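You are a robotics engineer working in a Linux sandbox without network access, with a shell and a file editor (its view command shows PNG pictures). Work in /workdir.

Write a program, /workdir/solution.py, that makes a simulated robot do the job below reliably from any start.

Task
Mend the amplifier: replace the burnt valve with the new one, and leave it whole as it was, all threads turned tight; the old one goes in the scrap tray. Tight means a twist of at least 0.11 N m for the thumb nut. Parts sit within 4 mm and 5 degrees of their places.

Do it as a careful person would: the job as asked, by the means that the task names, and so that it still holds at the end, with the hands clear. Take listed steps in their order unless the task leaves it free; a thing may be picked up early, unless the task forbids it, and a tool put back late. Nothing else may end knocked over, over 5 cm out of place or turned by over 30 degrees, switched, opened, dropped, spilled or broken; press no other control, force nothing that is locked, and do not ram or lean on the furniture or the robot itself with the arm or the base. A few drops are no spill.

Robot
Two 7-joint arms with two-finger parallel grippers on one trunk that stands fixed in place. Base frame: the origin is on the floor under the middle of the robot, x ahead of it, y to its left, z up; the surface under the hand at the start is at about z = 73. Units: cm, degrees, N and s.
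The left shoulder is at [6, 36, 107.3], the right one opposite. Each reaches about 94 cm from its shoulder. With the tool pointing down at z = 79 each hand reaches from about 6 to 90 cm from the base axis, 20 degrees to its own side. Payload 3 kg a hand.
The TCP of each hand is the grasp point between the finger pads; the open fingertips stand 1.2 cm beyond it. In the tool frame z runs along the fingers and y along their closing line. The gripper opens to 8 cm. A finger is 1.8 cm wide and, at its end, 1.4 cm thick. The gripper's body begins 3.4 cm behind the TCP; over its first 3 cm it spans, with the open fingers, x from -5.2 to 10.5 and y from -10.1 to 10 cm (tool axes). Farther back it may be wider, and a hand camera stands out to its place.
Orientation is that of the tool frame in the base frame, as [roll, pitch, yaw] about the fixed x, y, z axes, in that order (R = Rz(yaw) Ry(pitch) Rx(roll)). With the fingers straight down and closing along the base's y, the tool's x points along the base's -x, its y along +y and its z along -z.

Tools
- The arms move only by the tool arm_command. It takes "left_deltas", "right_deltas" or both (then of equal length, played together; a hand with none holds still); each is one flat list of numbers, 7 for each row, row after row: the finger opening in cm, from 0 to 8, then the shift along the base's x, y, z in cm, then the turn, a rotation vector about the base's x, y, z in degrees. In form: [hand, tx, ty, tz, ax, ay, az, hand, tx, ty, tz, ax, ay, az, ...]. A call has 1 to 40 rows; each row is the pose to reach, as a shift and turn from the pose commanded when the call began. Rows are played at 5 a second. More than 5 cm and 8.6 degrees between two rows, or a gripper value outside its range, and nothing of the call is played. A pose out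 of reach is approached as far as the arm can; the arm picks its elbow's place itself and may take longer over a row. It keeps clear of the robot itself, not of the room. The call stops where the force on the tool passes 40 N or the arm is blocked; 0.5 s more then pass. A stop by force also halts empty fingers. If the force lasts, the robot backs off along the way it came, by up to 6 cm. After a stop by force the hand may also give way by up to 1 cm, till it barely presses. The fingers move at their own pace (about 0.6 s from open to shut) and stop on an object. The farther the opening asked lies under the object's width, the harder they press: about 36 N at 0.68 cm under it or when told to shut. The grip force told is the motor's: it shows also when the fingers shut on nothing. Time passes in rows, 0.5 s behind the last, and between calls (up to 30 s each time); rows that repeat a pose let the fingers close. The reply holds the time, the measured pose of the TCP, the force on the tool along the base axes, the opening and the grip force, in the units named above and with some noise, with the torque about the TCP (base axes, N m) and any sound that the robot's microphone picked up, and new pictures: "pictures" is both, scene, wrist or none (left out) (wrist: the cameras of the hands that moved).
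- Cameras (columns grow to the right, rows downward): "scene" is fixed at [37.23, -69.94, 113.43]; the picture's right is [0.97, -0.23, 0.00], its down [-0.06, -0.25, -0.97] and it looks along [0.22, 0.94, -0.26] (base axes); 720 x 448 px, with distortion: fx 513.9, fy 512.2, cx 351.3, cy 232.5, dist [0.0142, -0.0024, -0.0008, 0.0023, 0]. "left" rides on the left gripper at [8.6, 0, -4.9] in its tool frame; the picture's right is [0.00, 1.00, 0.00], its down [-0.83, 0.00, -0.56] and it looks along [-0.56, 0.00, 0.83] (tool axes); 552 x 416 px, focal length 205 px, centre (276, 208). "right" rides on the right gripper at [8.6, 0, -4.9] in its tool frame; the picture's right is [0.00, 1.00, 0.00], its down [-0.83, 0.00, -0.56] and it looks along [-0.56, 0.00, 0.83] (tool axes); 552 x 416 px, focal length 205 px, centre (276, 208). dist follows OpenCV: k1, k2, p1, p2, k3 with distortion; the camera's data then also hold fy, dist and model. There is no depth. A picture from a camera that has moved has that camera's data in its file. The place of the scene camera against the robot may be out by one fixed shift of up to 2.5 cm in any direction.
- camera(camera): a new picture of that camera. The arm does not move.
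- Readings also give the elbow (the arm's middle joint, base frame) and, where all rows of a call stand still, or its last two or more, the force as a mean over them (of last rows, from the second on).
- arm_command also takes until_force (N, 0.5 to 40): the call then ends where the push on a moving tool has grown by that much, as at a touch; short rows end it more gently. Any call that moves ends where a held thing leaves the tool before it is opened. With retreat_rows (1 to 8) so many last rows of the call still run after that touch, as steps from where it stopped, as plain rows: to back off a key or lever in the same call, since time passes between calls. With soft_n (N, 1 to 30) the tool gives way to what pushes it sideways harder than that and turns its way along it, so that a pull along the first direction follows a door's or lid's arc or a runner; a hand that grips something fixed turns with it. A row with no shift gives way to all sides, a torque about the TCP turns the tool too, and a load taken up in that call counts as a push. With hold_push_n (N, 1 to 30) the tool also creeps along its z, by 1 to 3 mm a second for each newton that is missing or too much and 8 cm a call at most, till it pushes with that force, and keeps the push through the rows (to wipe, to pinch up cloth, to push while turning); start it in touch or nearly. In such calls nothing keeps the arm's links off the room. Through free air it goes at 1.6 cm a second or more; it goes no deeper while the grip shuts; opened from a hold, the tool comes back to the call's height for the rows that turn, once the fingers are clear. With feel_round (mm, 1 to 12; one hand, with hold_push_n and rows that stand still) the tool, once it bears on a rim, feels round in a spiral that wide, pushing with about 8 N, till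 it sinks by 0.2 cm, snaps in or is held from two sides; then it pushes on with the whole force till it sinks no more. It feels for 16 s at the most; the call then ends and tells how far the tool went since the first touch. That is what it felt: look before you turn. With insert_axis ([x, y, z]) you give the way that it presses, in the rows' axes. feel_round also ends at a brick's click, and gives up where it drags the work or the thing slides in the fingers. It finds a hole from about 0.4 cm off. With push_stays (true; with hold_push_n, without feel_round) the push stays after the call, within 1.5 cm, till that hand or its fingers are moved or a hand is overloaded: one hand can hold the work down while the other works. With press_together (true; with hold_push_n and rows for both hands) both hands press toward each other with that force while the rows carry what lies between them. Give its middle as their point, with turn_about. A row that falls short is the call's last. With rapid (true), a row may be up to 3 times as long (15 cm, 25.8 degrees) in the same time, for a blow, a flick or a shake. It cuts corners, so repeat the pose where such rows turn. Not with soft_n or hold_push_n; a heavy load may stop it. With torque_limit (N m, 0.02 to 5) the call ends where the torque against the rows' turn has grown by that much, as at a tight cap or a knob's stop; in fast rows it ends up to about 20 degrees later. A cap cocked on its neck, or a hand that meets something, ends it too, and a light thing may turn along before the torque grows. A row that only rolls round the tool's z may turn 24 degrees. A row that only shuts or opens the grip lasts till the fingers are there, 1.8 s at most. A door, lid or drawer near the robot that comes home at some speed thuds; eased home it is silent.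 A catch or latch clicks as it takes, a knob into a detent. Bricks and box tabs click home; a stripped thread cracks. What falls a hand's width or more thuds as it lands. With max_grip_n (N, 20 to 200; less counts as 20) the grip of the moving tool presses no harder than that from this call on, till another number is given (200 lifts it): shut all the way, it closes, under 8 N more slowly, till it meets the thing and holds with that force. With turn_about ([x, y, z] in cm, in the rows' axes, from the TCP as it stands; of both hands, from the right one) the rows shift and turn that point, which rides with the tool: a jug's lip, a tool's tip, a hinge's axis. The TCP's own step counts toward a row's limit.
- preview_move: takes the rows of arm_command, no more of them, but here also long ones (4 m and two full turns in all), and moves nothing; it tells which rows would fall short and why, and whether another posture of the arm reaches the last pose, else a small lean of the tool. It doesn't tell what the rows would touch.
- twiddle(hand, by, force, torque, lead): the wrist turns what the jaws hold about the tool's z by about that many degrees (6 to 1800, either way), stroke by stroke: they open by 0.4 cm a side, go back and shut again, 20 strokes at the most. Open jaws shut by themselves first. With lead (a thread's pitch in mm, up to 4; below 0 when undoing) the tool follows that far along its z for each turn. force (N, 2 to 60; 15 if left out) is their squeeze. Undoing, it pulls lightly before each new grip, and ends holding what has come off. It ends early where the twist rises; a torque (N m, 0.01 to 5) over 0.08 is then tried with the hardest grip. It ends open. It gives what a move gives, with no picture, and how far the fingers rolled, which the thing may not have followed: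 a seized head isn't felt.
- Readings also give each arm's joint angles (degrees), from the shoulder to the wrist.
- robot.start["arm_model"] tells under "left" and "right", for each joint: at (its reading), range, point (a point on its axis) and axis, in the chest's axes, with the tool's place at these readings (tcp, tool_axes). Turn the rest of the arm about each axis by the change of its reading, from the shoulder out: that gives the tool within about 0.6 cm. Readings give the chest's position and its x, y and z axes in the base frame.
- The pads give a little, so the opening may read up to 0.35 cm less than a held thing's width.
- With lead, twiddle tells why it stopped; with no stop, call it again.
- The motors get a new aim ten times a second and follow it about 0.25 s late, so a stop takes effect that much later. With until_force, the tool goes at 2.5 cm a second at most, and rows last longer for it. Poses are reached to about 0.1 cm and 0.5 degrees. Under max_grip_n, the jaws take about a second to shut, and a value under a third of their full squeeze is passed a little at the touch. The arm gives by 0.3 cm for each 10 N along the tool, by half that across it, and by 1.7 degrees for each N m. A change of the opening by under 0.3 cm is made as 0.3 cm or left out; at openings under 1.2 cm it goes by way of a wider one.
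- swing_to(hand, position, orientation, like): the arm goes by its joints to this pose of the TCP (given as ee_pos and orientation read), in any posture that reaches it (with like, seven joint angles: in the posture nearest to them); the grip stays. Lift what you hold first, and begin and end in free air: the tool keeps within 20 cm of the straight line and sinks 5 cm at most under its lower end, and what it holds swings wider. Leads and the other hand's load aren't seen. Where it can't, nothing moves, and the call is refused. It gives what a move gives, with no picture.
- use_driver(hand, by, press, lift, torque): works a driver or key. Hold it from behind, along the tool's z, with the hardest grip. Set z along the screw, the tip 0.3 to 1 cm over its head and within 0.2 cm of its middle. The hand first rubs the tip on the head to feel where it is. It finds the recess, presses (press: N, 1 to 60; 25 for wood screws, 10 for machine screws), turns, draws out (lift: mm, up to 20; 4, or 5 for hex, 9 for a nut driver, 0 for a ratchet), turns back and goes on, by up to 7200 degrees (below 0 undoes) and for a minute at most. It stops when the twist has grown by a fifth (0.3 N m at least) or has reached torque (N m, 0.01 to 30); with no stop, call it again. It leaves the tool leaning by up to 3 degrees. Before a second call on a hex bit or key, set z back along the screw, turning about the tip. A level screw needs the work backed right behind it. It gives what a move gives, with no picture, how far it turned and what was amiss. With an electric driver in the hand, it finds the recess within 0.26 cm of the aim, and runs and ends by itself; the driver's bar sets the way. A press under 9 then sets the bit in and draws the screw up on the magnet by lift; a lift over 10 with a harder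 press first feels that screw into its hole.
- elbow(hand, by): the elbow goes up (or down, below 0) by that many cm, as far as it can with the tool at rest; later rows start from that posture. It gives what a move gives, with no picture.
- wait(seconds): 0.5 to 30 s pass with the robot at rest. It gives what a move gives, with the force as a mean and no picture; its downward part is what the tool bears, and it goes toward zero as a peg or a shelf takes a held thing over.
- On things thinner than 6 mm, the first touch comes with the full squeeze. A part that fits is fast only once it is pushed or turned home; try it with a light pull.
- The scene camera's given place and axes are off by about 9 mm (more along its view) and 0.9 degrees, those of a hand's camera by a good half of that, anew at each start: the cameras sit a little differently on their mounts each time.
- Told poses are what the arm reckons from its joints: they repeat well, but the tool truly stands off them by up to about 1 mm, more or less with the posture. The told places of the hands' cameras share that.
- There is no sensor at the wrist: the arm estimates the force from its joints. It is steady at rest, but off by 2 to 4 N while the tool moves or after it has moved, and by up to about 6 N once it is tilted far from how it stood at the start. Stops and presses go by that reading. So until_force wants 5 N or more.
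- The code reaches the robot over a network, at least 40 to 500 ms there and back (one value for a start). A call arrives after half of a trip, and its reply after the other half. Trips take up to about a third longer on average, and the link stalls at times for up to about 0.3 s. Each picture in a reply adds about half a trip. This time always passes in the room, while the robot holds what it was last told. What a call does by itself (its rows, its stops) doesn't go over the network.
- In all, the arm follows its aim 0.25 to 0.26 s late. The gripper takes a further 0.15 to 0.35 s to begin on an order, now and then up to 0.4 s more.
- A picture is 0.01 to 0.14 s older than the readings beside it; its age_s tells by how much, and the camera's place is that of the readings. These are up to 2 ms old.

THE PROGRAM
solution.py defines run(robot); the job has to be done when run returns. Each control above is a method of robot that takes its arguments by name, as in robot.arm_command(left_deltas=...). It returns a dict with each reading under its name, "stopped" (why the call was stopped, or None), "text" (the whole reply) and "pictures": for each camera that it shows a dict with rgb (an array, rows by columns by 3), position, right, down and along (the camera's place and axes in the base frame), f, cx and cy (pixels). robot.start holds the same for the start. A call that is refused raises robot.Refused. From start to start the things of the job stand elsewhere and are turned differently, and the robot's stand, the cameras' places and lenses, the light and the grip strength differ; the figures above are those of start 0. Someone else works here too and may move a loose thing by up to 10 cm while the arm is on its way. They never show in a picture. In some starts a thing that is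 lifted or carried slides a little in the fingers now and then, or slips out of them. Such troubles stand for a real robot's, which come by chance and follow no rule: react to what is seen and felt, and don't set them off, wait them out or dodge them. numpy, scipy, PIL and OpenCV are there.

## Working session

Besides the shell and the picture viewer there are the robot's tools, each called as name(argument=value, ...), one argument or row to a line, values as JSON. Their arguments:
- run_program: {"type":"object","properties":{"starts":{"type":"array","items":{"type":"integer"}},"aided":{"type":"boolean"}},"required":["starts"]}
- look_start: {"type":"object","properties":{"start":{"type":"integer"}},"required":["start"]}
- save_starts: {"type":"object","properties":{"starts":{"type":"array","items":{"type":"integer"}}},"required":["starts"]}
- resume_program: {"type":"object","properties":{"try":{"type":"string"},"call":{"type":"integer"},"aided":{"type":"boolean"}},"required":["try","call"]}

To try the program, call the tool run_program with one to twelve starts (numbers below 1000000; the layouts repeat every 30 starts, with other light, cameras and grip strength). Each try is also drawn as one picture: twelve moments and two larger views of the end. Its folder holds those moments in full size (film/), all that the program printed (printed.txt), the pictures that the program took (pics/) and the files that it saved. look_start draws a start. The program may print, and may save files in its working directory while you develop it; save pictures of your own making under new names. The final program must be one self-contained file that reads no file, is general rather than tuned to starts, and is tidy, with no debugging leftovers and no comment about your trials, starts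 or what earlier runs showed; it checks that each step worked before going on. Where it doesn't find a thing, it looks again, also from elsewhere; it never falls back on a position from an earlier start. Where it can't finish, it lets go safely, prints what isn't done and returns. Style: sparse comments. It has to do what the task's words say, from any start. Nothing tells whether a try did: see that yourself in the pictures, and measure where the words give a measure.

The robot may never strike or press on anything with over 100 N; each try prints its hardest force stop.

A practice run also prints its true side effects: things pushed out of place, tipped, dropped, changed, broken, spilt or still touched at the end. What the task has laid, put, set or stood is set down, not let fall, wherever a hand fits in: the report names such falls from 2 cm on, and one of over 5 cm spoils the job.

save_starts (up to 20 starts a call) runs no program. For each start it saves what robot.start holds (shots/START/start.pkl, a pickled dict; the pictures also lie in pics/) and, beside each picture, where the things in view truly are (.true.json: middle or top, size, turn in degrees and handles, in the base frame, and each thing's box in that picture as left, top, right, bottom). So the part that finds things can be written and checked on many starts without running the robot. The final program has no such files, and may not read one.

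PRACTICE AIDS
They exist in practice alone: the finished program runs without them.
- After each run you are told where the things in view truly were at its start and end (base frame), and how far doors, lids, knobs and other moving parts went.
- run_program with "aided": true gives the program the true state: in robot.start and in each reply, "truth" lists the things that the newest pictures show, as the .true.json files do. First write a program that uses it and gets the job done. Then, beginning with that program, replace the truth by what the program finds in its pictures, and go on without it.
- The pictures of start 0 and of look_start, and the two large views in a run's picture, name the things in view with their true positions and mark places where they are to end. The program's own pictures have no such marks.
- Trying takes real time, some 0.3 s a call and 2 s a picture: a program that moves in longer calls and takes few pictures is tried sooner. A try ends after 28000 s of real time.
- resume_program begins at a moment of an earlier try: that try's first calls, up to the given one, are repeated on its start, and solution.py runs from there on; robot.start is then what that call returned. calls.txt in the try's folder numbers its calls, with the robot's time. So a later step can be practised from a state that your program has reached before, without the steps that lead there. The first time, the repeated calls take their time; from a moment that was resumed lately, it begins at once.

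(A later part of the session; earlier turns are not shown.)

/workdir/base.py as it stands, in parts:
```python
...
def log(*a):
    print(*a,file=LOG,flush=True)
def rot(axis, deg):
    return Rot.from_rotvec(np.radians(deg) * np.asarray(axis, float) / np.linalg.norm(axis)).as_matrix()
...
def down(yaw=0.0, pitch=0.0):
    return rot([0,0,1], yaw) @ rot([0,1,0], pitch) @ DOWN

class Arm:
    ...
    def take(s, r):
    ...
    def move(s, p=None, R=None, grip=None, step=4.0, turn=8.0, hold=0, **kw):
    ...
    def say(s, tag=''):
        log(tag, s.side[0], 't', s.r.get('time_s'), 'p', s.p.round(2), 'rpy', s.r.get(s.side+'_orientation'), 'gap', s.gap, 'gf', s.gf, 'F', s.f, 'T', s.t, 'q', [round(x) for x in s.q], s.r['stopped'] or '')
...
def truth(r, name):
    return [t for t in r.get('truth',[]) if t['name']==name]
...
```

```bash
cd /workdir && ls && cat base.py
```

```text
base.py
crop.py
e1.py
e2.py
e3.py
e4.py
e5.py
e6.py
e7.py
mk.sh
mont.py
pics
runs
shots
solution.py
start0
tbl.py
tbl2.py
v
import numpy as np, cv2, time
from scipy.spatial.transform import Rotation as Rot
LOG=open('log.txt','w')
def log(*a):
    print(*a,file=LOG,flush=True)
def rot(axis, deg):
    return Rot.from_rotvec(np.radians(deg) * np.asarray(axis, float) / np.linalg.norm(axis)).as_matrix()
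DOWN = np.diag([-1.0, 1.0, -1.0])
Z=np.array([0,0,1.0])
def down(yaw=0.0, pitch=0.0):
    return rot([0,0,1], yaw) @ rot([0,1,0], pitch) @ DOWN

class Arm:
    def __init__(s, robot, side):
        s.robot, s.side = robot, side
        s.sg = 1 if side=='right' else -1
        s.take(robot.start); s.sync()
        s.grip = 8.0 if s.gap > 7.8 else (0 if s.gf>5 else s.gap)
    def sync(s):
        s.cp, s.cR = s.p.copy(), s.R.copy()
    def take(s, r):
        s.r = r
        k = s.side
        if k+'_ee_pos' in r:
            s.p = np.array(r[k+'_ee_pos'], float)
            s.R = Rot.from_euler('xyz', r[k+'_orientation'], degrees=True).as_matrix()
            s.gap = r[k+'_finger_gap']; s.f = np.array(r[k+'_wrist_force']); s.t=np.array(r[k+'_ft_torque'])
            s.q = r[k+'_joint angles']; s.gf = r[k+'_gripper_force']
        return r
    def path(s, p, R, grip, step, turn):
        d = np.asarray(p, float) - s.cp
        rel = s.cR.T @ R
        q = Rot.from_matrix(rel).as_quat()
        roll = np.degrees(2*np.arctan2(q[2], q[3]))
        sh = np.array([6,-36*s.sg])
        az = lambda v: np.degrees(np.arctan2(v[1]-sh[1], v[0]-sh[0]))
        q7 = s.q[6] + s.sg*(az(p)-az(s.p))
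        roll = min((roll+360*k for k in (-2,-1,0,1,2)), key=lambda r: abs(q7+s.sg*r+45)+0.1*abs(r))
        swing = Rot.from_matrix(rel @ rot(Z,-roll)).as_rotvec()
        sw = np.degrees(np.linalg.norm(swing))
        n = max(1, int(np.ceil(max(np.linalg.norm(d)/step, np.hypot(sw,roll)/turn))))
        return [(grip, s.cp+d*i/n, s.cR @ Rot.from_rotvec(swing*i/n).as_matrix() @ rot(Z, roll*i/n)) for i in range(1,n+1)]
    def play(s, poses, **kw):
        kw.setdefault('pictures','none')
        rows=[float(x) for g,p,R in poses for x in (g,*(p-s.cp),*np.degrees(Rot.from_matrix(R@s.cR.T).as_rotvec()))]
        r=s.take(s.robot.arm_command(**{s.side+'_deltas': rows}, **kw))
        s.grip,s.cp,s.cR=poses[-1]
        if r['stopped'] or 'hold_push_n' in kw or 'soft_n' in kw: s.sync()
        if r['stopped'] or np.linalg.norm(s.p-s.cp)>1.4: s.say('!!')
        return r
    def move(s, p=None, R=None, grip=None, step=4.0, turn=8.0, hold=0, **kw):
        p = s.cp if p is None else np.asarray(p,float); R = s.cR if R is None else R
        if grip is not None: s.grip = grip
        for _ in range(4):
            rows = s.path(p, R, s.grip, step, turn)
            if len(rows)+hold <= 40:
                return s.play(rows+[rows[-1]]*hold, **kw)
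            r = s.play(rows[:35], **kw)
            if r['stopped']: return r
        raise RuntimeError('stuck')
    def look(s,tag=''):
        pic=s.take(s.robot.camera(camera=s.side))['pictures'][s.side]
        return pic
    def say(s, tag=''):
        log(tag, s.side[0], 't', s.r.get('time_s'), 'p', s.p.round(2), 'rpy', s.r.get(s.side+'_orientation'), 'gap', s.gap, 'gf', s.gf, 'F', s.f, 'T', s.t, 'q', [round(x) for x in s.q], s.r['stopped'] or '')
    def roll(s, grip, a, dz=0, p=None, R=None):
        p = s.cp if p is None else p; R = s.cR if R is None else R
        n=int(np.ceil(abs(a)/23.5))
        return [(grip,p,R)]+[(grip, p+Z*dz*i/n, rot(Z,a*i/n)@R) for i in range(1,n+1)]
def truth(r, name):
    return [t for t in r.get('truth',[]) if t['name']==name]
def brief(r,*names):
    for name in names: log('   ',name,[(t['centre'],t['yaw'],t['tilt']) for t in truth(r,name)])
```

```bash
cd /workdir && cat e7.py && cat mont.py crop.py mk.sh && cat tbl2.py
```

```text
def snd(r): return [l for l in r['text'].split('\n') if 'heard' in l] or ''
def tq(robot,A,n=6):
    T=[]
    for i in range(n): A.take(robot.wait(seconds=0.5)); T.append(A.t[2])
    return np.mean(T).round(2),np.std(T).round(2)
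def run(robot):
    R = Arm(robot,'right'); L = Arm(robot,'left'); A=R
    c=np.array(truth(robot.start,'valve cage')[0]['centre']); c[2]=0
    nv=[t for t in truth(robot.start,'valve') if t['tilt']>10][0]['yaw']
    case={46:0,129:1,176:2,-3:3,107:4,120:5}[int(nv)]; log('case',case)
    L.move([42,50,110])
    n=c+[-2.8,-8.8,0]
    A.move(n+[0,0,98], down(-45), grip=3.0); A.move(n+[0,0,90.3], step=1.5,hold=1)
    S=270; dz=0.08*S/360
    for i in range(9):
        rows=A.roll(1.2,S,dz); rows+=[rows[-1]]
        if i<8:
            rows+=A.roll(2.8,-S,0,*rows[-1][1:]); rows+=[rows[-1]]
        r=A.play(rows); log(i,snd(r))
    A.move(A.cp+[0,0,2],step=0.3,until_force=8); A.say(); A.look(); brief(A.r,'thumb nut')
    off=[(0,0),(0.1,0),(0,0.15),(-0.2,0),(0,-0.25),(0.3,0)][case]
    o=n+[*off,0]
    A.move(o+[0,0,91.8],step=0.5,hold=1); out=[]
    for i in range(10):
        r=A.move(A.cp-[0,0,0.15],step=0.2,hold=1); out.append('%.2f:%.0f%s'%(A.p[2],A.f[2],snd(r)))
        if A.f[2]>6: break
    log(' '.join(out)); A.say(); A.look(); brief(A.r,'thumb nut')
    if A.p[2]>91.0:
        r=A.play([(A.grip,A.cp,A.cR)]*3,hold_push_n=8,feel_round=4); log(r['text'][-330:]); A.say(); A.look(); brief(A.r,'thumb nut')
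    A.move([n[0],n[1],A.p[2]-0.1],grip=1.2) if case<2 else A.move(A.p-[0,0,0.1],grip=1.2)
    for i in range(7):
        rows=A.roll(1.2,-S,-dz); rows+=[rows[-1]]
        r=A.play(rows); A.say(str(snd(r)))
        rows=A.roll(2.8,S,0); rows+=[rows[-1]]
        A.play(rows)
        if i in(0,1,6): A.look(); log([(t['foot_top_z'],t['yaw'],t['tilt']) for t in truth(A.r,'thumb nut') if abs(t['centre'][0]-n[0])+abs(t['centre'][1]-n[1])<2])
    for i in range(3):
        r=A.take(robot.twiddle(hand='right', by=900, lead=0.8, torque=[0.15,0.2,0.25,0.3,0.4,0.6][case], force=15)); A.sync(); A.say(); log(r['text'][r['text'].find('fingers rolled'):].replace('\n','; '))
        A.look(); log([(t['foot_top_z'],t['yaw'],t['tilt']) for t in truth(A.r,'thumb nut') if abs(t['centre'][0]-n[0])+abs(t['centre'][1]-n[1])<2])
        if r['stopped']: break
    A.move([n[0],n[1],90.3],down(90),grip=2.8); A.move(grip=0)
    log('t0',tq(robot,A))
    for i in range(10):
        r=A.move(R=rot(Z,-[1,1,1,1,2,2,4,8,16,32][i])@A.cR,hold=1); s=snd(r); t=tq(robot,A,4); A.look()
        log(i,A.r['right_orientation'][2],t,s,[(t['yaw']) for t in truth(A.r,'thumb nut') if abs(t['centre'][0]-n[0])+abs(t['centre'][1]-n[1])<2])
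import sys,cv2,numpy as np
def mont(files,out,cols,scale=1.0,labels=None):
    ims=[cv2.imread(f) if isinstance(f,str) else f for f in files]
    ims=[cv2.resize(i,None,fx=scale,fy=scale,interpolation=cv2.INTER_AREA if scale<1 else cv2.INTER_CUBIC) for i in ims]
    h=max(i.shape[0] for i in ims);w=max(i.shape[1] for i in ims)
    rows=(len(ims)+cols-1)//cols
    M=np.zeros((rows*h,cols*w,3),np.uint8)
    for k,i in enumerate(ims):
        r,c=divmod(k,cols);M[r*h:r*h+i.shape[0],c*w:c*w+i.shape[1]]=i
        if labels: cv2.putText(M,str(labels[k]),(c*w+3,r*h+14),0,0.5,(0,255,255),1)
    cv2.imwrite(out,M)
if __name__=='__main__':
    mont(sys.argv[4:],sys.argv[1],int(sys.argv[2]),float(sys.argv[3]),[f.split('/')[-1] for f in sys.argv[4:]])
import sys,cv2,numpy as np
from mont import mont
def crop(f,cx,cy,w,h,s,gamma=1.0):
    im=cv2.imread(f) if isinstance(f,str) else f
    c=cv2.getRectSubPix(im,(w,h),(cx,cy))
    c=(255*(c/255.)**gamma).astype(np.uint8)
    return cv2.resize(c,None,fx=s,fy=s,interpolation=cv2.INTER_CUBIC)
#!/bin/bash
cat base.py "$@" > solution.py
import json,glob,pickle
for s in range(30):
    T={}
    for c in ['scene','left','right']:
        for t in json.load(open(f'shots/{s}/pics/000_{c}.true.json'))['things']:
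            k=(t['name'],tuple(t.get('centre',t.get('top'))))
            T[k]=t
    d=pickle.load(open(f'shots/{s}/start.pkl','rb'))
    cage=[t for t in T.values() if t['name']=='valve cage'][0]
    c=cage['centre']
    rel=lambda t:[round(t['centre'][i]-c[i],1) for i in range(2)]
    nv=[t for t in T.values() if t['name']=='valve' and t['tilt']>10]
    bv=[t for t in T.values() if t['name']=='burnt valve']
    h=[t for t in T.values() if t['name']=='valve holder']
    tr=[t for t in T.values() if t['name']=='scrap tray']
    print(s,'cage',c,cage['yaw'],'new',[(t['centre'][:2],rel(t),t['yaw']) for t in nv],'burnt',[rel(t) for t in bv],'h',[rel(t) for t in h],'tray',[rel(t) for t in tr], 'f',d['pictures']['left']['f'],d['pictures']['right']['f'], 'dist' in d['pictures']['right'], d['chest position'])
```

```bash
cd /workdir && python3 tbl2.py | cut -c1-220; cat runs/013_start8/log.txt | cut -c1-330 | tail -22; cat runs/013_start8/printed.txt | tail -5
```

```text
0 cage [58.6, 9.0, 85.5] -90.0 new [([45.6, -5.2], [-13.0, -14.2], 46.0)] burnt [[0.0, -4.6]] h [[-3.3, -21.5]] tray [[9.7, -23.0]] f 205.4 205.4 False [0.01, 0.02, 107.3]
1 cage [63.6, 19.0, 85.5] -90.0 new [([47.7, -4.8], [-15.9, -23.8], 177.0)] burnt [[0.0, -4.6]] h [[-3.3, -21.5]] tray [] f 205.4 205.4 False [-0.01, -0.01, 107.3]
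2 cage [58.6, 9.0, 85.5] -90.0 new [([44.1, -7.9], [-14.5, -16.9], 129.0)] burnt [[0.0, -4.6]] h [] tray [] f 205.4 205.4 False [-0.02, 0.0, 107.31]
3 cage [58.6, 9.0, 85.5] -90.0 new [([38.2, -0.2], [-20.4, -9.2], 176.0)] burnt [[0.0, -4.6]] h [[-3.3, -21.5]] tray [[9.7, -23.0]] f 205.4 205.4 False [-0.01, -0.02, 107.3]
4 cage [58.6, 9.0, 85.5] -90.0 new [([38.7, -13.5], [-19.9, -22.5], -3.0)] burnt [[0.0, -4.6]] h [[-3.3, -21.5]] tray [[9.7, -23.0]] f 205.4 205.4 False [0.0, -0.02, 107.29]
5 cage [58.6, 9.0, 85.5] -90.0 new [([47.3, -0.7], [-11.3, -9.7], 107.0)] burnt [[0.0, -4.6]] h [[-3.3, -21.5]] tray [[9.7, -23.0]] f 205.4 205.4 False [0.01, -0.0, 107.3]
6 cage [58.6, 19.0, 85.5] -90.0 new [([42.1, 7.0], [-16.5, -12.0], 56.0)] burnt [[0.0, -4.6]] h [[-3.3, -21.5]] tray [[9.7, -23.0]] f 205.4 205.4 False [-0.0, -0.0, 107.31]
7 cage [58.6, 9.0, 85.5] -90.0 new [([43.3, -17.5], [-15.3, -26.5], -167.0)] burnt [[0.0, -4.6]] h [[-3.3, -21.5]] tray [[9.7, -23.0]] f 205.4 205.4 False [0.0, 0.0, 107.3]
8 cage [58.6, 4.0, 85.5] -90.0 new [([45.0, -7.4], [-13.6, -11.4], 120.0)] burnt [[0.0, -4.6]] h [[-3.3, -21.5]] tray [[9.7, -23.0]] f 205.4 205.4 False [-0.01, -0.01, 107.31]
9 cage [58.6, 4.0, 85.5] -90.0 new [([43.1, -15.4], [-15.5, -19.4], 127.0)] burnt [[0.0, -4.6]] h [[-3.3, -21.5]] tray [[9.7, -23.0]] f 205.4 205.4 False [0.01, 0.01, 107.3]
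10 cage [68.6, -1.0, 85.5] -90.0 new [([58.6, -19.1], [-10.0, -18.1], -177.0)] burnt [[0.0, -4.6]] h [[-3.3, -21.5]] tray [] f 205.4 205.4 False [0.02, 0.01, 107.3]
11 cage [58.6, 9.0, 85.5] -90.0 new [([45.5, -11.3], [-13.1, -20.3], -154.0)] burnt [[0.0, -4.6]] h [[-3.3, -21.5]] tray [[9.7, -23.0]] f 205.4 205.4 False [0.01, -0.01, 107.31]
12 cage [58.6, 9.0, 85.5] -90.0 new [([42.4, 9.7], [-16.2, 0.7], -147.0)] burnt [[0.0, -4.6]] h [[-3.3, -21.5]] tray [[9.7, -23.0]] f 205.4 205.4 False [0.01, -0.02, 107.28]
13 cage [58.6, 9.0, 85.5] -90.0 new [([44.3, 12.5], [-14.3, 3.5], -150.0)] burnt [[0.0, -4.6]] h [[-3.3, -21.5]] tray [[9.7, -23.0]] f 205.4 205.4 False [-0.0, -0.0, 107.31]
14 cage [58.6, 9.0, 85.5] -90.0 new [([36.4, -14.4], [-22.2, -23.4], 141.0)] burnt [[0.0, -4.6]] h [[-3.3, -21.5]] tray [[9.7, -23.0]] f 205.4 205.4 False [0.01, -0.01, 107.32]
15 cage [58.6, 9.0, 85.5] -90.0 new [([45.5, -0.7], [-13.1, -9.7], 11.0)] burnt [[0.0, -4.6]] h [[-3.3, -21.5]] tray [[9.7, -23.0]] f 205.4 205.4 False [-0.01, 0.0, 107.29]
16 cage [58.6, 14.0, 85.5] -90.0 new [([47.3, 5.5], [-11.3, -8.5], 130.0)] burnt [[0.0, -4.6]] h [] tray [[9.7, -23.0]] f 205.4 205.4 False [0.01, -0.0, 107.31]
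17 cage [63.6, 14.0, 85.5] -90.0 new [([50.4, 18.6], [-13.2, 4.6], -149.0)] burnt [[0.0, -4.6]] h [[-3.3, -21.5]] tray [[9.7, -23.0]] f 205.4 205.4 False [-0.0, -0.01, 107.31]
18 cage [58.6, 14.0, 85.5] -90.0 new [([41.0, -10.4], [-17.6, -24.4], 137.0)] burnt [[0.0, -4.6]] h [[-3.3, -21.5]] tray [[9.7, -23.0]] f 205.4 205.4 False [0.0, -0.01, 107.31]
19 cage [58.6, -1.0, 85.5] -90.0 new [([66.2, -23.6], [7.6, -22.6], 61.0)] burnt [[0.0, -4.6]] h [[2.5, -26.2]] tray [] f 205.4 205.4 False [-0.01, 0.01, 107.29]
20 cage [58.6, 9.0, 85.5] -90.0 new [([48.0, 1.8], [-10.6, -7.2], 129.0)] burnt [[0.0, -4.6]] h [[-3.3, -21.5]] tray [[9.7, -23.0]] f 205.4 205.4 False [0.01, -0.01, 107.3]
21 cage [63.6, 9.0, 85.5] -90.0 new [([53.8, -20.4], [-9.8, -29.4], 176.0)] burnt [[0.0, -4.6]] h [[-3.3, -21.5]] tray [] f 205.4 205.4 False [0.01, 0.0, 107.31]
22 cage [58.6, 19.0, 85.5] -90.0 new [([41.8, 10.4], [-16.8, -8.6], 153.0)] burnt [[0.0, -4.6]] h [[-3.3, -21.5]] tray [[9.7, -23.0]] f 205.4 205.4 False [0.01, -0.01, 107.29]
23 cage [63.6, -1.0, 85.5] -90.0 new [([51.2, 9.5], [-12.4, 10.5], 114.0)] burnt [[0.0, -4.6]] h [[-3.3, -21.5]] tray [] f 205.4 205.4 False [-0.01, -0.01, 107.29]
24 cage [58.6, 4.0, 85.5] -90.0 new [([41.9, -6.6], [-16.7, -10.6], -178.0)] burnt [[0.0, -4.6]] h [[-3.3, -21.5]] tray [[9.7, -23.0]] f 205.4 205.4 False [-0.0, -0.0, 107.29]
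25 cage [58.6, 4.0, 85.5] -90.0 new [([60.1, -12.7], [1.5, -16.7], -153.0)] burnt [[0.0, -4.6]] h [[-3.3, -21.5]] tray [[9.7, -23.0]] f 205.4 205.4 False [-0.02, 0.02, 107.3]
26 cage [63.6, 9.0, 85.5] -90.0 new [([49.3, 2.9], [-14.3, -6.1], 108.0)] burnt [[0.0, -4.6]] h [] tray [] f 205.4 205.4 False [0.0, 0.01, 107.31]
27 cage [58.6, -1.0, 85.5] -90.0 new [([46.1, -22.4], [-12.5, -21.4], 168.0)] burnt [[0.0, -4.6]] h [[-3.3, -21.5]] tray [[7.0, -22.0]] f 205.4 205.4 False [0.01, 0.02, 107.29]
28 cage [58.6, 9.0, 85.5] -90.0 new [([42.2, -9.2], [-16.4, -18.2], 144.0)] burnt [[0.0, -4.6]] h [[-3.3, -21.5]] tray [[9.7, -23.0]] f 205.4 205.4 False [0.01, -0.0, 107.3]
29 cage [63.6, 14.0, 85.5] -90.0 new [([53.9, -14.6], [-9.7, -28.6], 1.0)] burnt [[0.0, -4.6]] h [[-3.3, -21.5]] tray [] f 205.4 205.4 False [0.0, -0.0, 107.3]
!! r t 85.1 p [55.81 -4.78 90.8 ] rpy [-180.0, -0.1, 45.2] gap 1.84 gf 40.4 F [1.6 0.6 1.1] T [-0.18  0.16  0.15] q [-24, 35, 59, 117, -40, 51, -167] stopped in row 3 (right hand): it sank and bears again, or is held from two sides; the commanded pose is now the measured one
about the tool's z of: [310.0, -50.0]
the right tool went since the first touch: [-0.29, -0.01, -0.5]
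chest position: [-0.01, -0.01, 107.31]
chest axes: [[1.0, 0.0, 0.0], [0.0, 1.0, 0.0], [0.0, 0.0, 1.0]]
stopped in row 3 (right hand): it sank and bears again, or is held from two sides; the commanded pose is now the measured one
 r t 85.1 p [55.81 -4.78 90.8 ] rpy [-180.0, -0.1, 45.2] gap 1.84 gf 40.4 F [1.6 0.6 1.1] T [-0.18  0.16  0.15] q [-24, 35, 59, 117, -40, 51, -167] stopped in row 3 (right hand): it sank and bears again, or is held from two sides; the commanded pose is now the measured one
    thumb nut [([55.8, 12.8, 89.5], -90.0, 0), ([61.4, 12.8, 89.5], -90.0, 0), ([55.8, -4.8, 90.0], -172.0, 0), ([61.4, -4.8, 89.5], -90.0, 0)]
 r t 90.3 p [55.74 -4.8  90.74] rpy [-179.9, -0.2, 134.9] gap 1.84 gf 39.2 F [-2.4 -0.1  3.1] T [-0.12  0.13  0.05] q [20, 20, 13, 119, -6, 42, 81] 
[([89.3, 90.6], -83.0, 0)]
 r t 99.3 p [55.73 -4.77 90.58] rpy [-179.9, -0.1, 134.9] gap 1.91 gf 40.0 F [-2.6 -1.4  0.3] T [ 0.09 -0.02  0.15] q [22, 20, 10, 119, -5, 42, 81] 
[([89.3, 90.6], 7.0, 0)]
 r t 107.9 p [55.76 -4.79 90.5 ] rpy [-179.9, -0.2, 134.8] gap 1.84 gf 39.7 F [-1.7  0.2  0.2] T [-0.15  0.11  0.15] q [22, 20, 10, 119, -5, 42, 81] 
 r t 115.8 p [55.71 -4.78 90.49] rpy [179.9, -0.3, 134.9] gap 1.91 gf 40.2 F [-2.1 -1.3  0.8] T [0.02 0.16 0.02] q [22, 20, 10, 119, -5, 42, 80] 
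 r t 123.9 p [55.73 -4.76 90.39] rpy [-179.9, -0.1, 134.7] gap 1.84 gf 40.4 F [-2.9 -0.3  0.5] T [0.01 0.2  0.04] q [22, 20, 10, 119, -5, 42, 81] 
 r t 131.9 p [55.75 -4.78 90.36] rpy [-179.9, 0.0, 134.9] gap 1.91 gf 40.0 F [-3.2 -0.3  0.3] T [-0.02  0.21  0.02] q [23, 20, 10, 119, -5, 42, 80] 
 r t 139.6 p [55.71 -4.75 90.25] rpy [-179.8, 0.0, 134.8] gap 1.84 gf 39.9 F [-2.3  0.3 -0.4] T [0.06 0.23 0.08] q [23, 20, 9, 119, -5, 42, 81] 
[([89.0, 90.3], 97.0, 0)]
 r t 182.1 p [55.8 -4.8 90.2] rpy [180.0, 0.2, -138.0] gap 3.17 gf 0.1 F [1.6 0.9 1.5] T [-0.11  0.2   0.07] q [12, 21, 20, 119, -11, 42, -3] it turns too hard, or the strokes slip, at about 0.38 N m
fingers rolled: 329.0; strokes: 5; stopped: it turns too hard, or the strokes slip, at about 0.38 N m
[([88.9, 90.2], 156.0, 0)]
t0 (np.float64(0.11), np.float64(0.03))
  File "solution.py", line 118, in run
    log(i,A.r['right_orientation'][2],t,s,[(t['yaw']) for t in truth(A.r,'thumb nut') if abs(t['centre'][0]-n[0])+abs(t['centre'][1]-n[1])<2])
          ~~~^^^^^^^^^^^^^^^^^^^^^
KeyError: 'right_orientation'
```

View /workdir/start0/pics/000_scene.png

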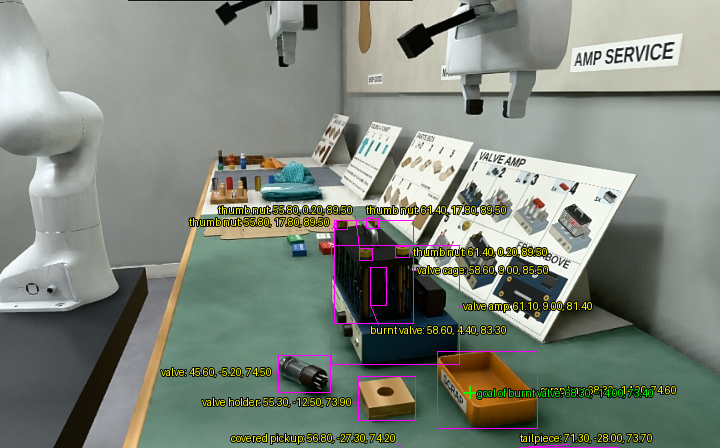

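```bash
cd /workdir && python3 mont.py v/a.png 2 1.3 shots/0/pics/000_left.png shots/0/pics/000_right.png shots/25/pics/000_left.png shots/25/pics/000_right.png; python3 -c "
import pickle
d=pickle.load(open('shots/0/start.pkl','rb'))
print(d.keys()); 
for k,v in d['pictures']['left'].items():
    if k!='rgb': print(k,v)
print(d['arm_model']['left'])
"
```

```text
dict_keys(['stopped', 'text', 'time_s', 'left_ee_pos', 'left_orientation', 'left_wrist_force', 'left_ft_torque', 'left_finger_gap', 'left_gripper_force', 'left_joint angles', 'left_elbow', 'right_ee_pos', 'right_orientation', 'right_wrist_force', 'right_ft_torque', 'right_finger_gap', 'right_gripper_force', 'right_joint angles', 'right_elbow', 'chest position', 'chest axes', 'pictures', 'arm_model'])
position [ 38.78  21.06 122.78]
right [ 1.0e-04  1.0e+00 -1.1e-03]
down [8.274e-01 5.000e-04 5.615e-01]
along [ 0.5615 -0.001  -0.8274]
f 205.4
cx 276.0
cy 208.0
age_s 0.025
{'at': [10.5, -22.06, 7.84, 125.51, 3.06, 76.41, 17.08], 'range': [[-164.0, 164.0], [-99.0, 99.0], [-164.0, 164.0], [6.0, 174.0], [-164.0, 164.0], [-33.0, 179.0], [-209.0, 119.0]], 'point': [[6.0, 36.0, 0.0], [6.0, 36.0, 0.0], [-5.67, 38.16, 29.29], [1.57, 35.68, 32.36], [38.98, 23.74, 31.32], [38.98, 23.74, 31.32], [47.38, 21.15, 20.62]], 'axis': [[0.0, 0.0, -1.0], [0.1823, 0.9832, 0.0], [0.3693, -0.0685, -0.9268], [0.3049, 0.951, 0.0512], [-0.9291, 0.2852, 0.2354], [0.2933, 0.956, -0.0007], [0.0007, 0.0005, 1.0]], 'slides': [False, False, False, False, False, False, False], 'tcp': [47.38, 21.15, 10.62], 'tool_axes': [[-1.0, -0.0005, 0.0007], [-0.0005, 1.0, -0.0005], [-0.0007, -0.0005, -1.0]]}
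```

```bash
cd /workdir && cat e6.py | head -60; for s in 0 2 3 4 5 8; do echo $s $(grep -o "gf [0-9.]*" runs/013_start$s/log.txt | sort -k2 -n | tail -1) $(grep "^\[(\[" runs/013_start$s/log.txt | tail -3 | tr '\n' ' '); done; df -h /workdir | tail -1; ls runs/013_start0/pics | head; head -20 runs/013_start0/calls.txt | cut -c1-150
cat > e8.py <<'EOF'
def tq(robot,A,n=4):
    T=[]
    for i in range(n): A.take(robot.wait(seconds=0.5)); T.append(A.t[2])
    return float(np.mean(T).round(2))
def run(robot):
    R = Arm(robot,'right'); L = Arm(robot,'left'); A=R
    c=np.array(truth(robot.start,'valve cage')[0]['centre']); c[2]=0
    nv=[t for t in truth(robot.start,'valve') if t['tilt']>10][0]['yaw']
    case={46:0,129:1,176:2,-3:3,107:4,120:5}[int(nv)]; log('case',case)
    L.move([42,50,110])
    n=c+[-2.8,-8.8,0]
    A.move(n+[0,0,98], down(90), grip=3.0); A.say(); A.move(n+[0,0,90.3], step=1.5,hold=1); A.say()
    def yaw():
        r=robot.camera(camera='right')
        return [(t['yaw']) for t in truth(r,'thumb nut') if abs(t['centre'][0]-n[0])+abs(t['centre'][1]-n[1])<2]
    def step(a):
        r=A.move(R=rot(Z,a)@A.cR,hold=1); s=[l for l in r['text'].split('\n') if 'heard' in l]; t=tq(robot,A)
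        log(a,A.r['right_orientation'][2],t,yaw(),s or '')
    log('free');
    for a in (5,5,-5,-5): step(a)
    A.move(grip=0,hold=3,max_grip_n=20 if case%2 else 200); A.say()
    for a in (2,2,2,4,4,8,8,16): step(a)
    for a in (-8,-8,-8,-6,-6,-4,-4,-4,-4,-4,-8,-8,-16,-32): step(a)
    A.move(grip=3,hold=2); log('open',tq(robot,A),yaw())
EOF
./mk.sh e8.py
```

```text
def run(robot):
    R = Arm(robot,'right'); L = Arm(robot,'left'); R.grip=0
    c=np.array([58.6,9,0]); b=c+[0,-4.6,0]
    L.move([45,35,112],down(0))
    R.move(b+[0,0,100],down(90))
    for off,yaw in (((0,0),90),((0.1,0),110),((0,0.15),75),((0.25,0),100),((0,-0.3),90)):
        o=b+[*off,0]
        R.move(o+[0,0,90],down(yaw)); R.move(o+[0,0,87.2],step=1,hold=1); R.say('over %s'%(off,))
        out=[]
        for i in range(14):
            r=R.move(R.cp-[0,0,0.2],step=0.2,hold=1); out.append('%.2f:%.0f%s'%(R.p[2],R.f[2],[l for l in r['text'].split('\n') if 'sound' in l or 'hear' in l] or ''))
            if R.f[2]>22: break
        log(' '.join(out)); R.say()
        R.look(); brief(R.r,'burnt valve')
        R.move(R.p+[0,0,0.0]); out=[]
        for i in range(5):
            r=R.move(R.cp+[0,0,0.15],step=0.2,hold=1); out.append('%.2f:%.0f'%(R.p[2],R.f[2]))
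        log(' '.join(out))
        R.move(o+[0,0,90],step=0.5)
    R.move(b+[0,0,102])
    R.move([45,5,102],down(0)); R.look(); brief(R.r,'burnt valve')
    v=R.p-[0,0,4.4]
    S=down(-90,-90)
    L.move(v+[0,12,0],S,grip=5); L.say('pre')
    L.move(v+[0,4,0],step=1); L.say(); L.look()
    L.move(v,step=0.5,hold=1,until_force=8); L.say(); L.look(); R.look(); robot.camera(camera='scene')
    if abs(L.p[1]-v[1])>0.3: return
    L.move(grip=0); L.say(); R.take(L.r); R.say()
    R.move(grip=4.2); R.move(R.cp+[0,0,8],step=1); R.say(); L.look(); brief(L.r,'burnt valve')
0 gf 36.4 [([89.3, 90.6], -8.0, 0)] [([89.0, 90.3], 82.0, 0)] [([88.9, 90.2], 156.0, 0)]
2 gf 36.6 [([89.3, 90.6], 8.0, 0)] [([89.0, 90.3], 99.0, 0)] [([88.9, 90.2], 172.0, 0)]
3 gf 35.6 [([88.9, 90.2], 154.0, 0)] [([88.9, 90.2], 152.0, 0)] [([88.9, 90.2], 150.0, 0)]
4 gf 40.6 [([88.9, 90.2], 173.0, 0)] [([88.9, 90.2], 172.0, 0)] [([88.9, 90.2], 171.0, 0)]
5 gf 29.6 [([89.3, 90.6], 7.0, 0)] [([89.0, 90.3], 98.0, 0)] [([88.9, 90.2], 159.0, 0)]
8 gf 40.4 [([89.3, 90.6], 7.0, 0)] [([89.0, 90.3], 97.0, 0)] [([88.9, 90.2], 156.0, 0)]
/dev/vda        252G  1.7G   80G   2% /
000_left.json
000_left.png
000_right.json
000_right.png
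000_scene.json
000_scene.png
024_right.json
024_right.png
036_right.json
036_right.png
1 2.9 s arm_command
2 4.7 s arm_command
3 6.6 s arm_command
4 13.6 s arm_command
5 20.6 s arm_command
6 27.7 s arm_command
7 34.7 s arm_command
8 41.4 s arm_command
9 48.2 s arm_command
10 55.1 s arm_command
11 61.9 s arm_command
12 65.5 s arm_command
13 67.4 s arm_command
14 67.5 s camera
15 68.9 s arm_command
16 69.8 s arm_command
17 70.8 s arm_command
18 71.7 s arm_command
19 72.7 s arm_command
20 73.6 s arm_command
```

run_program(
  starts=[0,2,3,8],
  aided=true,
)

```text
start 0: the program ran to its end; ended at 154 s after 166 calls; force stops 0; side effects: none; picture: runs/014_start0/film.png
truly, at the start (base frame, cm): valve cage middle [58.6, 9.0, 85.5], turned -90.0 degrees; valve middle [58.6, 10.2, 83.3], turned -90.0 degrees; valve middle [45.6, -5.2, 74.5], turned 46.0 degrees; thumb nut middle [55.8, 17.8, 89.5], turned -90.0 degrees; thumb nut middle [61.4, 17.8, 89.5], turned -90.0 degrees; thumb nut middle [55.8, 0.2, 89.5], turned -90.0 degrees; thumb nut middle [61.4, 0.2, 89.5], turned -90.0 degrees; burnt valve middle [58.6, 4.4, 83.3], turned -90.0 degrees; scrap top [68.3, -14.0, 73.4], turned -90.0 degrees; scrap tray middle [68.3, -14.0, 74.6], turned -90.0 degrees; valve holder middle [55.3, -12.5, 73.9], turned -90.0 degrees; tailpiece middle [71.3, -28.0, 73.7], turned -93.0 degrees; covered pickup middle [56.8, -27.3, 74.2], turned -94.0 degrees; valve amp middle [61.1, 9.0, 81.4], turned -90.0 degrees; guitar bridge middle [70.8, -34.5, 73.6], turned -86.0 degrees; open-coil pickup middle [56.8, -34.5, 74.2], turned -87.0 degrees
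truly, at the end (base frame, cm): valve cage middle [58.6, 9.0, 85.5], turned -90.0 degrees; valve middle [58.6, 10.2, 83.3], turned -90.0 degrees; valve middle [45.6, -5.2, 74.5], turned 46.0 degrees; thumb nut middle [55.8, 17.8, 89.5], turned -90.0 degrees; thumb nut middle [61.4, 17.8, 89.5], turned -90.0 degrees; thumb nut middle [55.8, 0.2, 89.5], turned -119.0 degrees; thumb nut middle [61.4, 0.2, 89.5], turned -90.0 degrees; burnt valve middle [58.6, 4.4, 83.3], turned -90.0 degrees; scrap top [68.3, -14.0, 73.4], turned -90.0 degrees; valve amp middle [61.1, 9.0, 81.4], turned -90.0 degrees; valve holder middle [55.3, -12.5, 73.9], turned -90.0 degrees; scrap tray middle [68.3, -14.0, 74.6], turned -90.0 degrees; covered pickup middle [56.8, -27.3, 74.2], turned -94.0 degrees; tailpiece middle [71.3, -28.0, 73.7], turned -93.0 degrees; saddle box middle [52.1, 55.0, 73.8], turned -94.0 degrees; open-coil pickup middle [56.8, -34.5, 74.2], turned -87.0 degrees

start 2: the program ran to its end; ended at 171 s after 166 calls; force stops 0; side effects: none; picture: runs/014_start2/film.png
truly, at the start (base frame, cm): valve cage middle [58.6, 9.0, 85.5], turned -90.0 degrees; valve middle [58.6, 10.2, 83.3], turned -90.0 degrees; valve middle [44.1, -7.9, 74.5], turned 129.0 degrees; thumb nut middle [55.8, 17.8, 89.5], turned -90.0 degrees; thumb nut middle [61.4, 17.8, 89.5], turned -90.0 degrees; thumb nut middle [55.8, 0.2, 89.5], turned -90.0 degrees; thumb nut middle [61.4, 0.2, 89.5], turned -90.0 degrees; burnt valve middle [58.6, 4.4, 83.3], turned -90.0 degrees; scrap top [68.3, -14.0, 73.4], turned -90.0 degrees; valve amp middle [61.2, 9.0, 81.4], turned -90.0 degrees; covered pickup middle [56.8, -27.3, 74.2], turned -94.0 degrees
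truly, at the end (base frame, cm): valve cage middle [58.6, 9.0, 85.5], turned -90.0 degrees; valve middle [58.6, 10.2, 83.3], turned -90.0 degrees; valve middle [44.1, -7.9, 74.5], turned 129.0 degrees; thumb nut middle [55.8, 17.8, 89.5], turned -90.0 degrees; thumb nut middle [61.4, 17.8, 89.5], turned -90.0 degrees; thumb nut middle [55.8, 0.2, 89.5], turned -103.0 degrees; thumb nut middle [61.4, 0.2, 89.5], turned -90.0 degrees; burnt valve middle [58.6, 4.4, 83.3], turned -90.0 degrees; scrap top [68.3, -14.0, 73.4], turned -90.0 degrees; valve amp middle [61.1, 9.0, 81.4], turned -90.0 degrees; valve holder middle [55.3, -12.5, 73.9], turned -90.0 degrees; scrap tray middle [68.3, -14.0, 74.6], turned -90.0 degrees; covered pickup middle [56.8, -27.3, 74.2], turned -94.0 degrees; tailpiece middle [71.3, -28.0, 73.7], turned -93.0 degrees; saddle box middle [52.1, 55.0, 73.8], turned -94.0 degrees; leaflet middle [88.2, 19.3, 86.3], turned -91.0 degrees
truly, parts that move: brown parts box right side turns from 90 (shut) to 0 (open) degrees: 0 at the start, 0 to 0 on the way, 0 at the end; brown parts box right front ear turns from 90 (shut) to 0 (open) degrees: -0 at the start, -0 to -0 on the way, -0 at the end

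start 3: the program ran to its end; ended at 163 s after 166 calls; force stops 0; side effects: none; picture: runs/014_start3/film.png
truly, at the start (base frame, cm): valve cage middle [58.6, 9.0, 85.5], turned -90.0 degrees; valve middle [58.6, 10.2, 83.3], turned -90.0 degrees; valve middle [38.2, -0.2, 74.5], turned 176.0 degrees; thumb nut middle [55.8, 17.8, 89.5], turned -90.0 degrees; thumb nut middle [61.4, 17.8, 89.5], turned -90.0 degrees; thumb nut middle [55.8, 0.2, 89.5], turned -90.0 degrees; thumb nut middle [61.4, 0.2, 89.5], turned -90.0 degrees; burnt valve middle [58.6, 4.4, 83.3], turned -90.0 degrees; scrap top [68.3, -14.0, 73.4], turned -90.0 degrees; covered pickup middle [56.8, -27.3, 74.2], turned -94.0 degrees; valve holder middle [55.3, -12.5, 73.9], turned -90.0 degrees; scrap tray middle [68.3, -14.0, 74.6], turned -90.0 degrees; open-coil pickup middle [56.8, -34.5, 74.2], turned -87.0 degrees; tailpiece middle [71.3, -28.0, 73.7], turned -93.0 degrees; valve amp middle [61.1, 9.0, 81.4], turned -90.0 degrees; guitar bridge middle [70.8, -34.5, 73.6], turned -86.0 degrees
truly, at the end (base frame, cm): valve cage middle [58.6, 9.0, 85.5], turned -90.0 degrees; valve middle [58.6, 10.2, 83.3], turned -90.0 degrees; valve middle [38.2, -0.2, 74.5], turned 176.0 degrees; thumb nut middle [55.8, 17.8, 89.5], turned -90.0 degrees; thumb nut middle [61.4, 17.8, 89.5], turned -90.0 degrees; thumb nut middle [55.8, 0.2, 89.5], turned -118.0 degrees; thumb nut middle [61.4, 0.2, 89.5], turned -90.0 degrees; burnt valve middle [58.6, 4.4, 83.3], turned -90.0 degrees; scrap top [68.3, -14.0, 73.4], turned -90.0 degrees; valve amp middle [61.1, 9.0, 81.4], turned -90.0 degrees; valve holder middle [55.3, -12.5, 73.9], turned -90.0 degrees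; scrap tray middle [68.3, -14.0, 74.6], turned -90.0 degrees; covered pickup middle [56.8, -27.3, 74.2], turned -94.0 degrees; leaflet middle [90.0, 2.3, 86.3], turned -84.0 degrees; tailpiece middle [71.3, -28.0, 73.7], turned -93.0 degrees; saddle box middle [52.1, 55.0, 73.8], turned -94.0 degrees

start 8: the program ran to its end; ended at 206 s after 166 calls; force stops 0; side effects: none; picture: runs/014_start8/film.png
truly, at the start (base frame, cm): valve cage middle [58.6, 4.0, 85.5], turned -90.0 degrees; valve middle [58.6, 5.2, 83.3], turned -90.0 degrees; valve middle [45.0, -7.4, 74.5], turned 120.0 degrees; thumb nut middle [55.8, 12.8, 89.5], turned -90.0 degrees; thumb nut middle [61.4, 12.8, 89.5], turned -90.0 degrees; thumb nut middle [55.8, -4.8, 89.5], turned -90.0 degrees; thumb nut middle [61.4, -4.8, 89.5], turned -90.0 degrees; burnt valve middle [58.6, -0.6, 83.3], turned -90.0 degrees; scrap top [68.3, -19.0, 73.4], turned -90.0 degrees; valve holder middle [55.3, -17.5, 73.9], turned -90.0 degrees; covered pickup middle [56.8, -32.3, 74.2], turned -94.0 degrees; open-coil pickup middle [56.8, -39.5, 74.2], turned -87.0 degrees; scrap tray middle [68.3, -19.0, 74.6], turned -90.0 degrees; valve amp middle [61.2, 4.0, 81.4], turned -90.0 degrees; tailpiece middle [71.3, -33.0, 73.7], turned -93.0 degrees; guitar bridge middle [70.8, -39.5, 73.6], turned -86.0 degrees
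truly, at the end (base frame, cm): valve cage middle [58.6, 4.0, 85.5], turned -90.0 degrees; valve middle [58.6, 5.2, 83.3], turned -90.0 degrees; valve middle [45.0, -7.4, 74.5], turned 120.0 degrees; thumb nut middle [55.8, 12.8, 89.5], turned -90.0 degrees; thumb nut middle [61.4, 12.8, 89.5], turned -90.0 degrees; thumb nut middle [55.8, -4.8, 89.5], turned -104.0 degrees; thumb nut middle [61.4, -4.8, 89.5], turned -90.0 degrees; burnt valve middle [58.6, -0.6, 83.3], turned -90.0 degrees; scrap top [68.3, -19.0, 73.4], turned -90.0 degrees; valve amp middle [61.2, 4.0, 81.4], turned -90.0 degrees; valve holder middle [55.3, -17.5, 73.9], turned -90.0 degrees; scrap tray middle [68.3, -19.0, 74.6], turned -90.0 degrees; covered pickup middle [56.8, -32.3, 74.2], turned -94.0 degrees; leaflet middle [88.3, -5.6, 86.3], turned -79.0 degrees; tailpiece middle [71.3, -33.0, 73.7], turned -93.0 degrees; saddle box middle [52.1, 50.0, 73.8], turned -94.0 degrees
```

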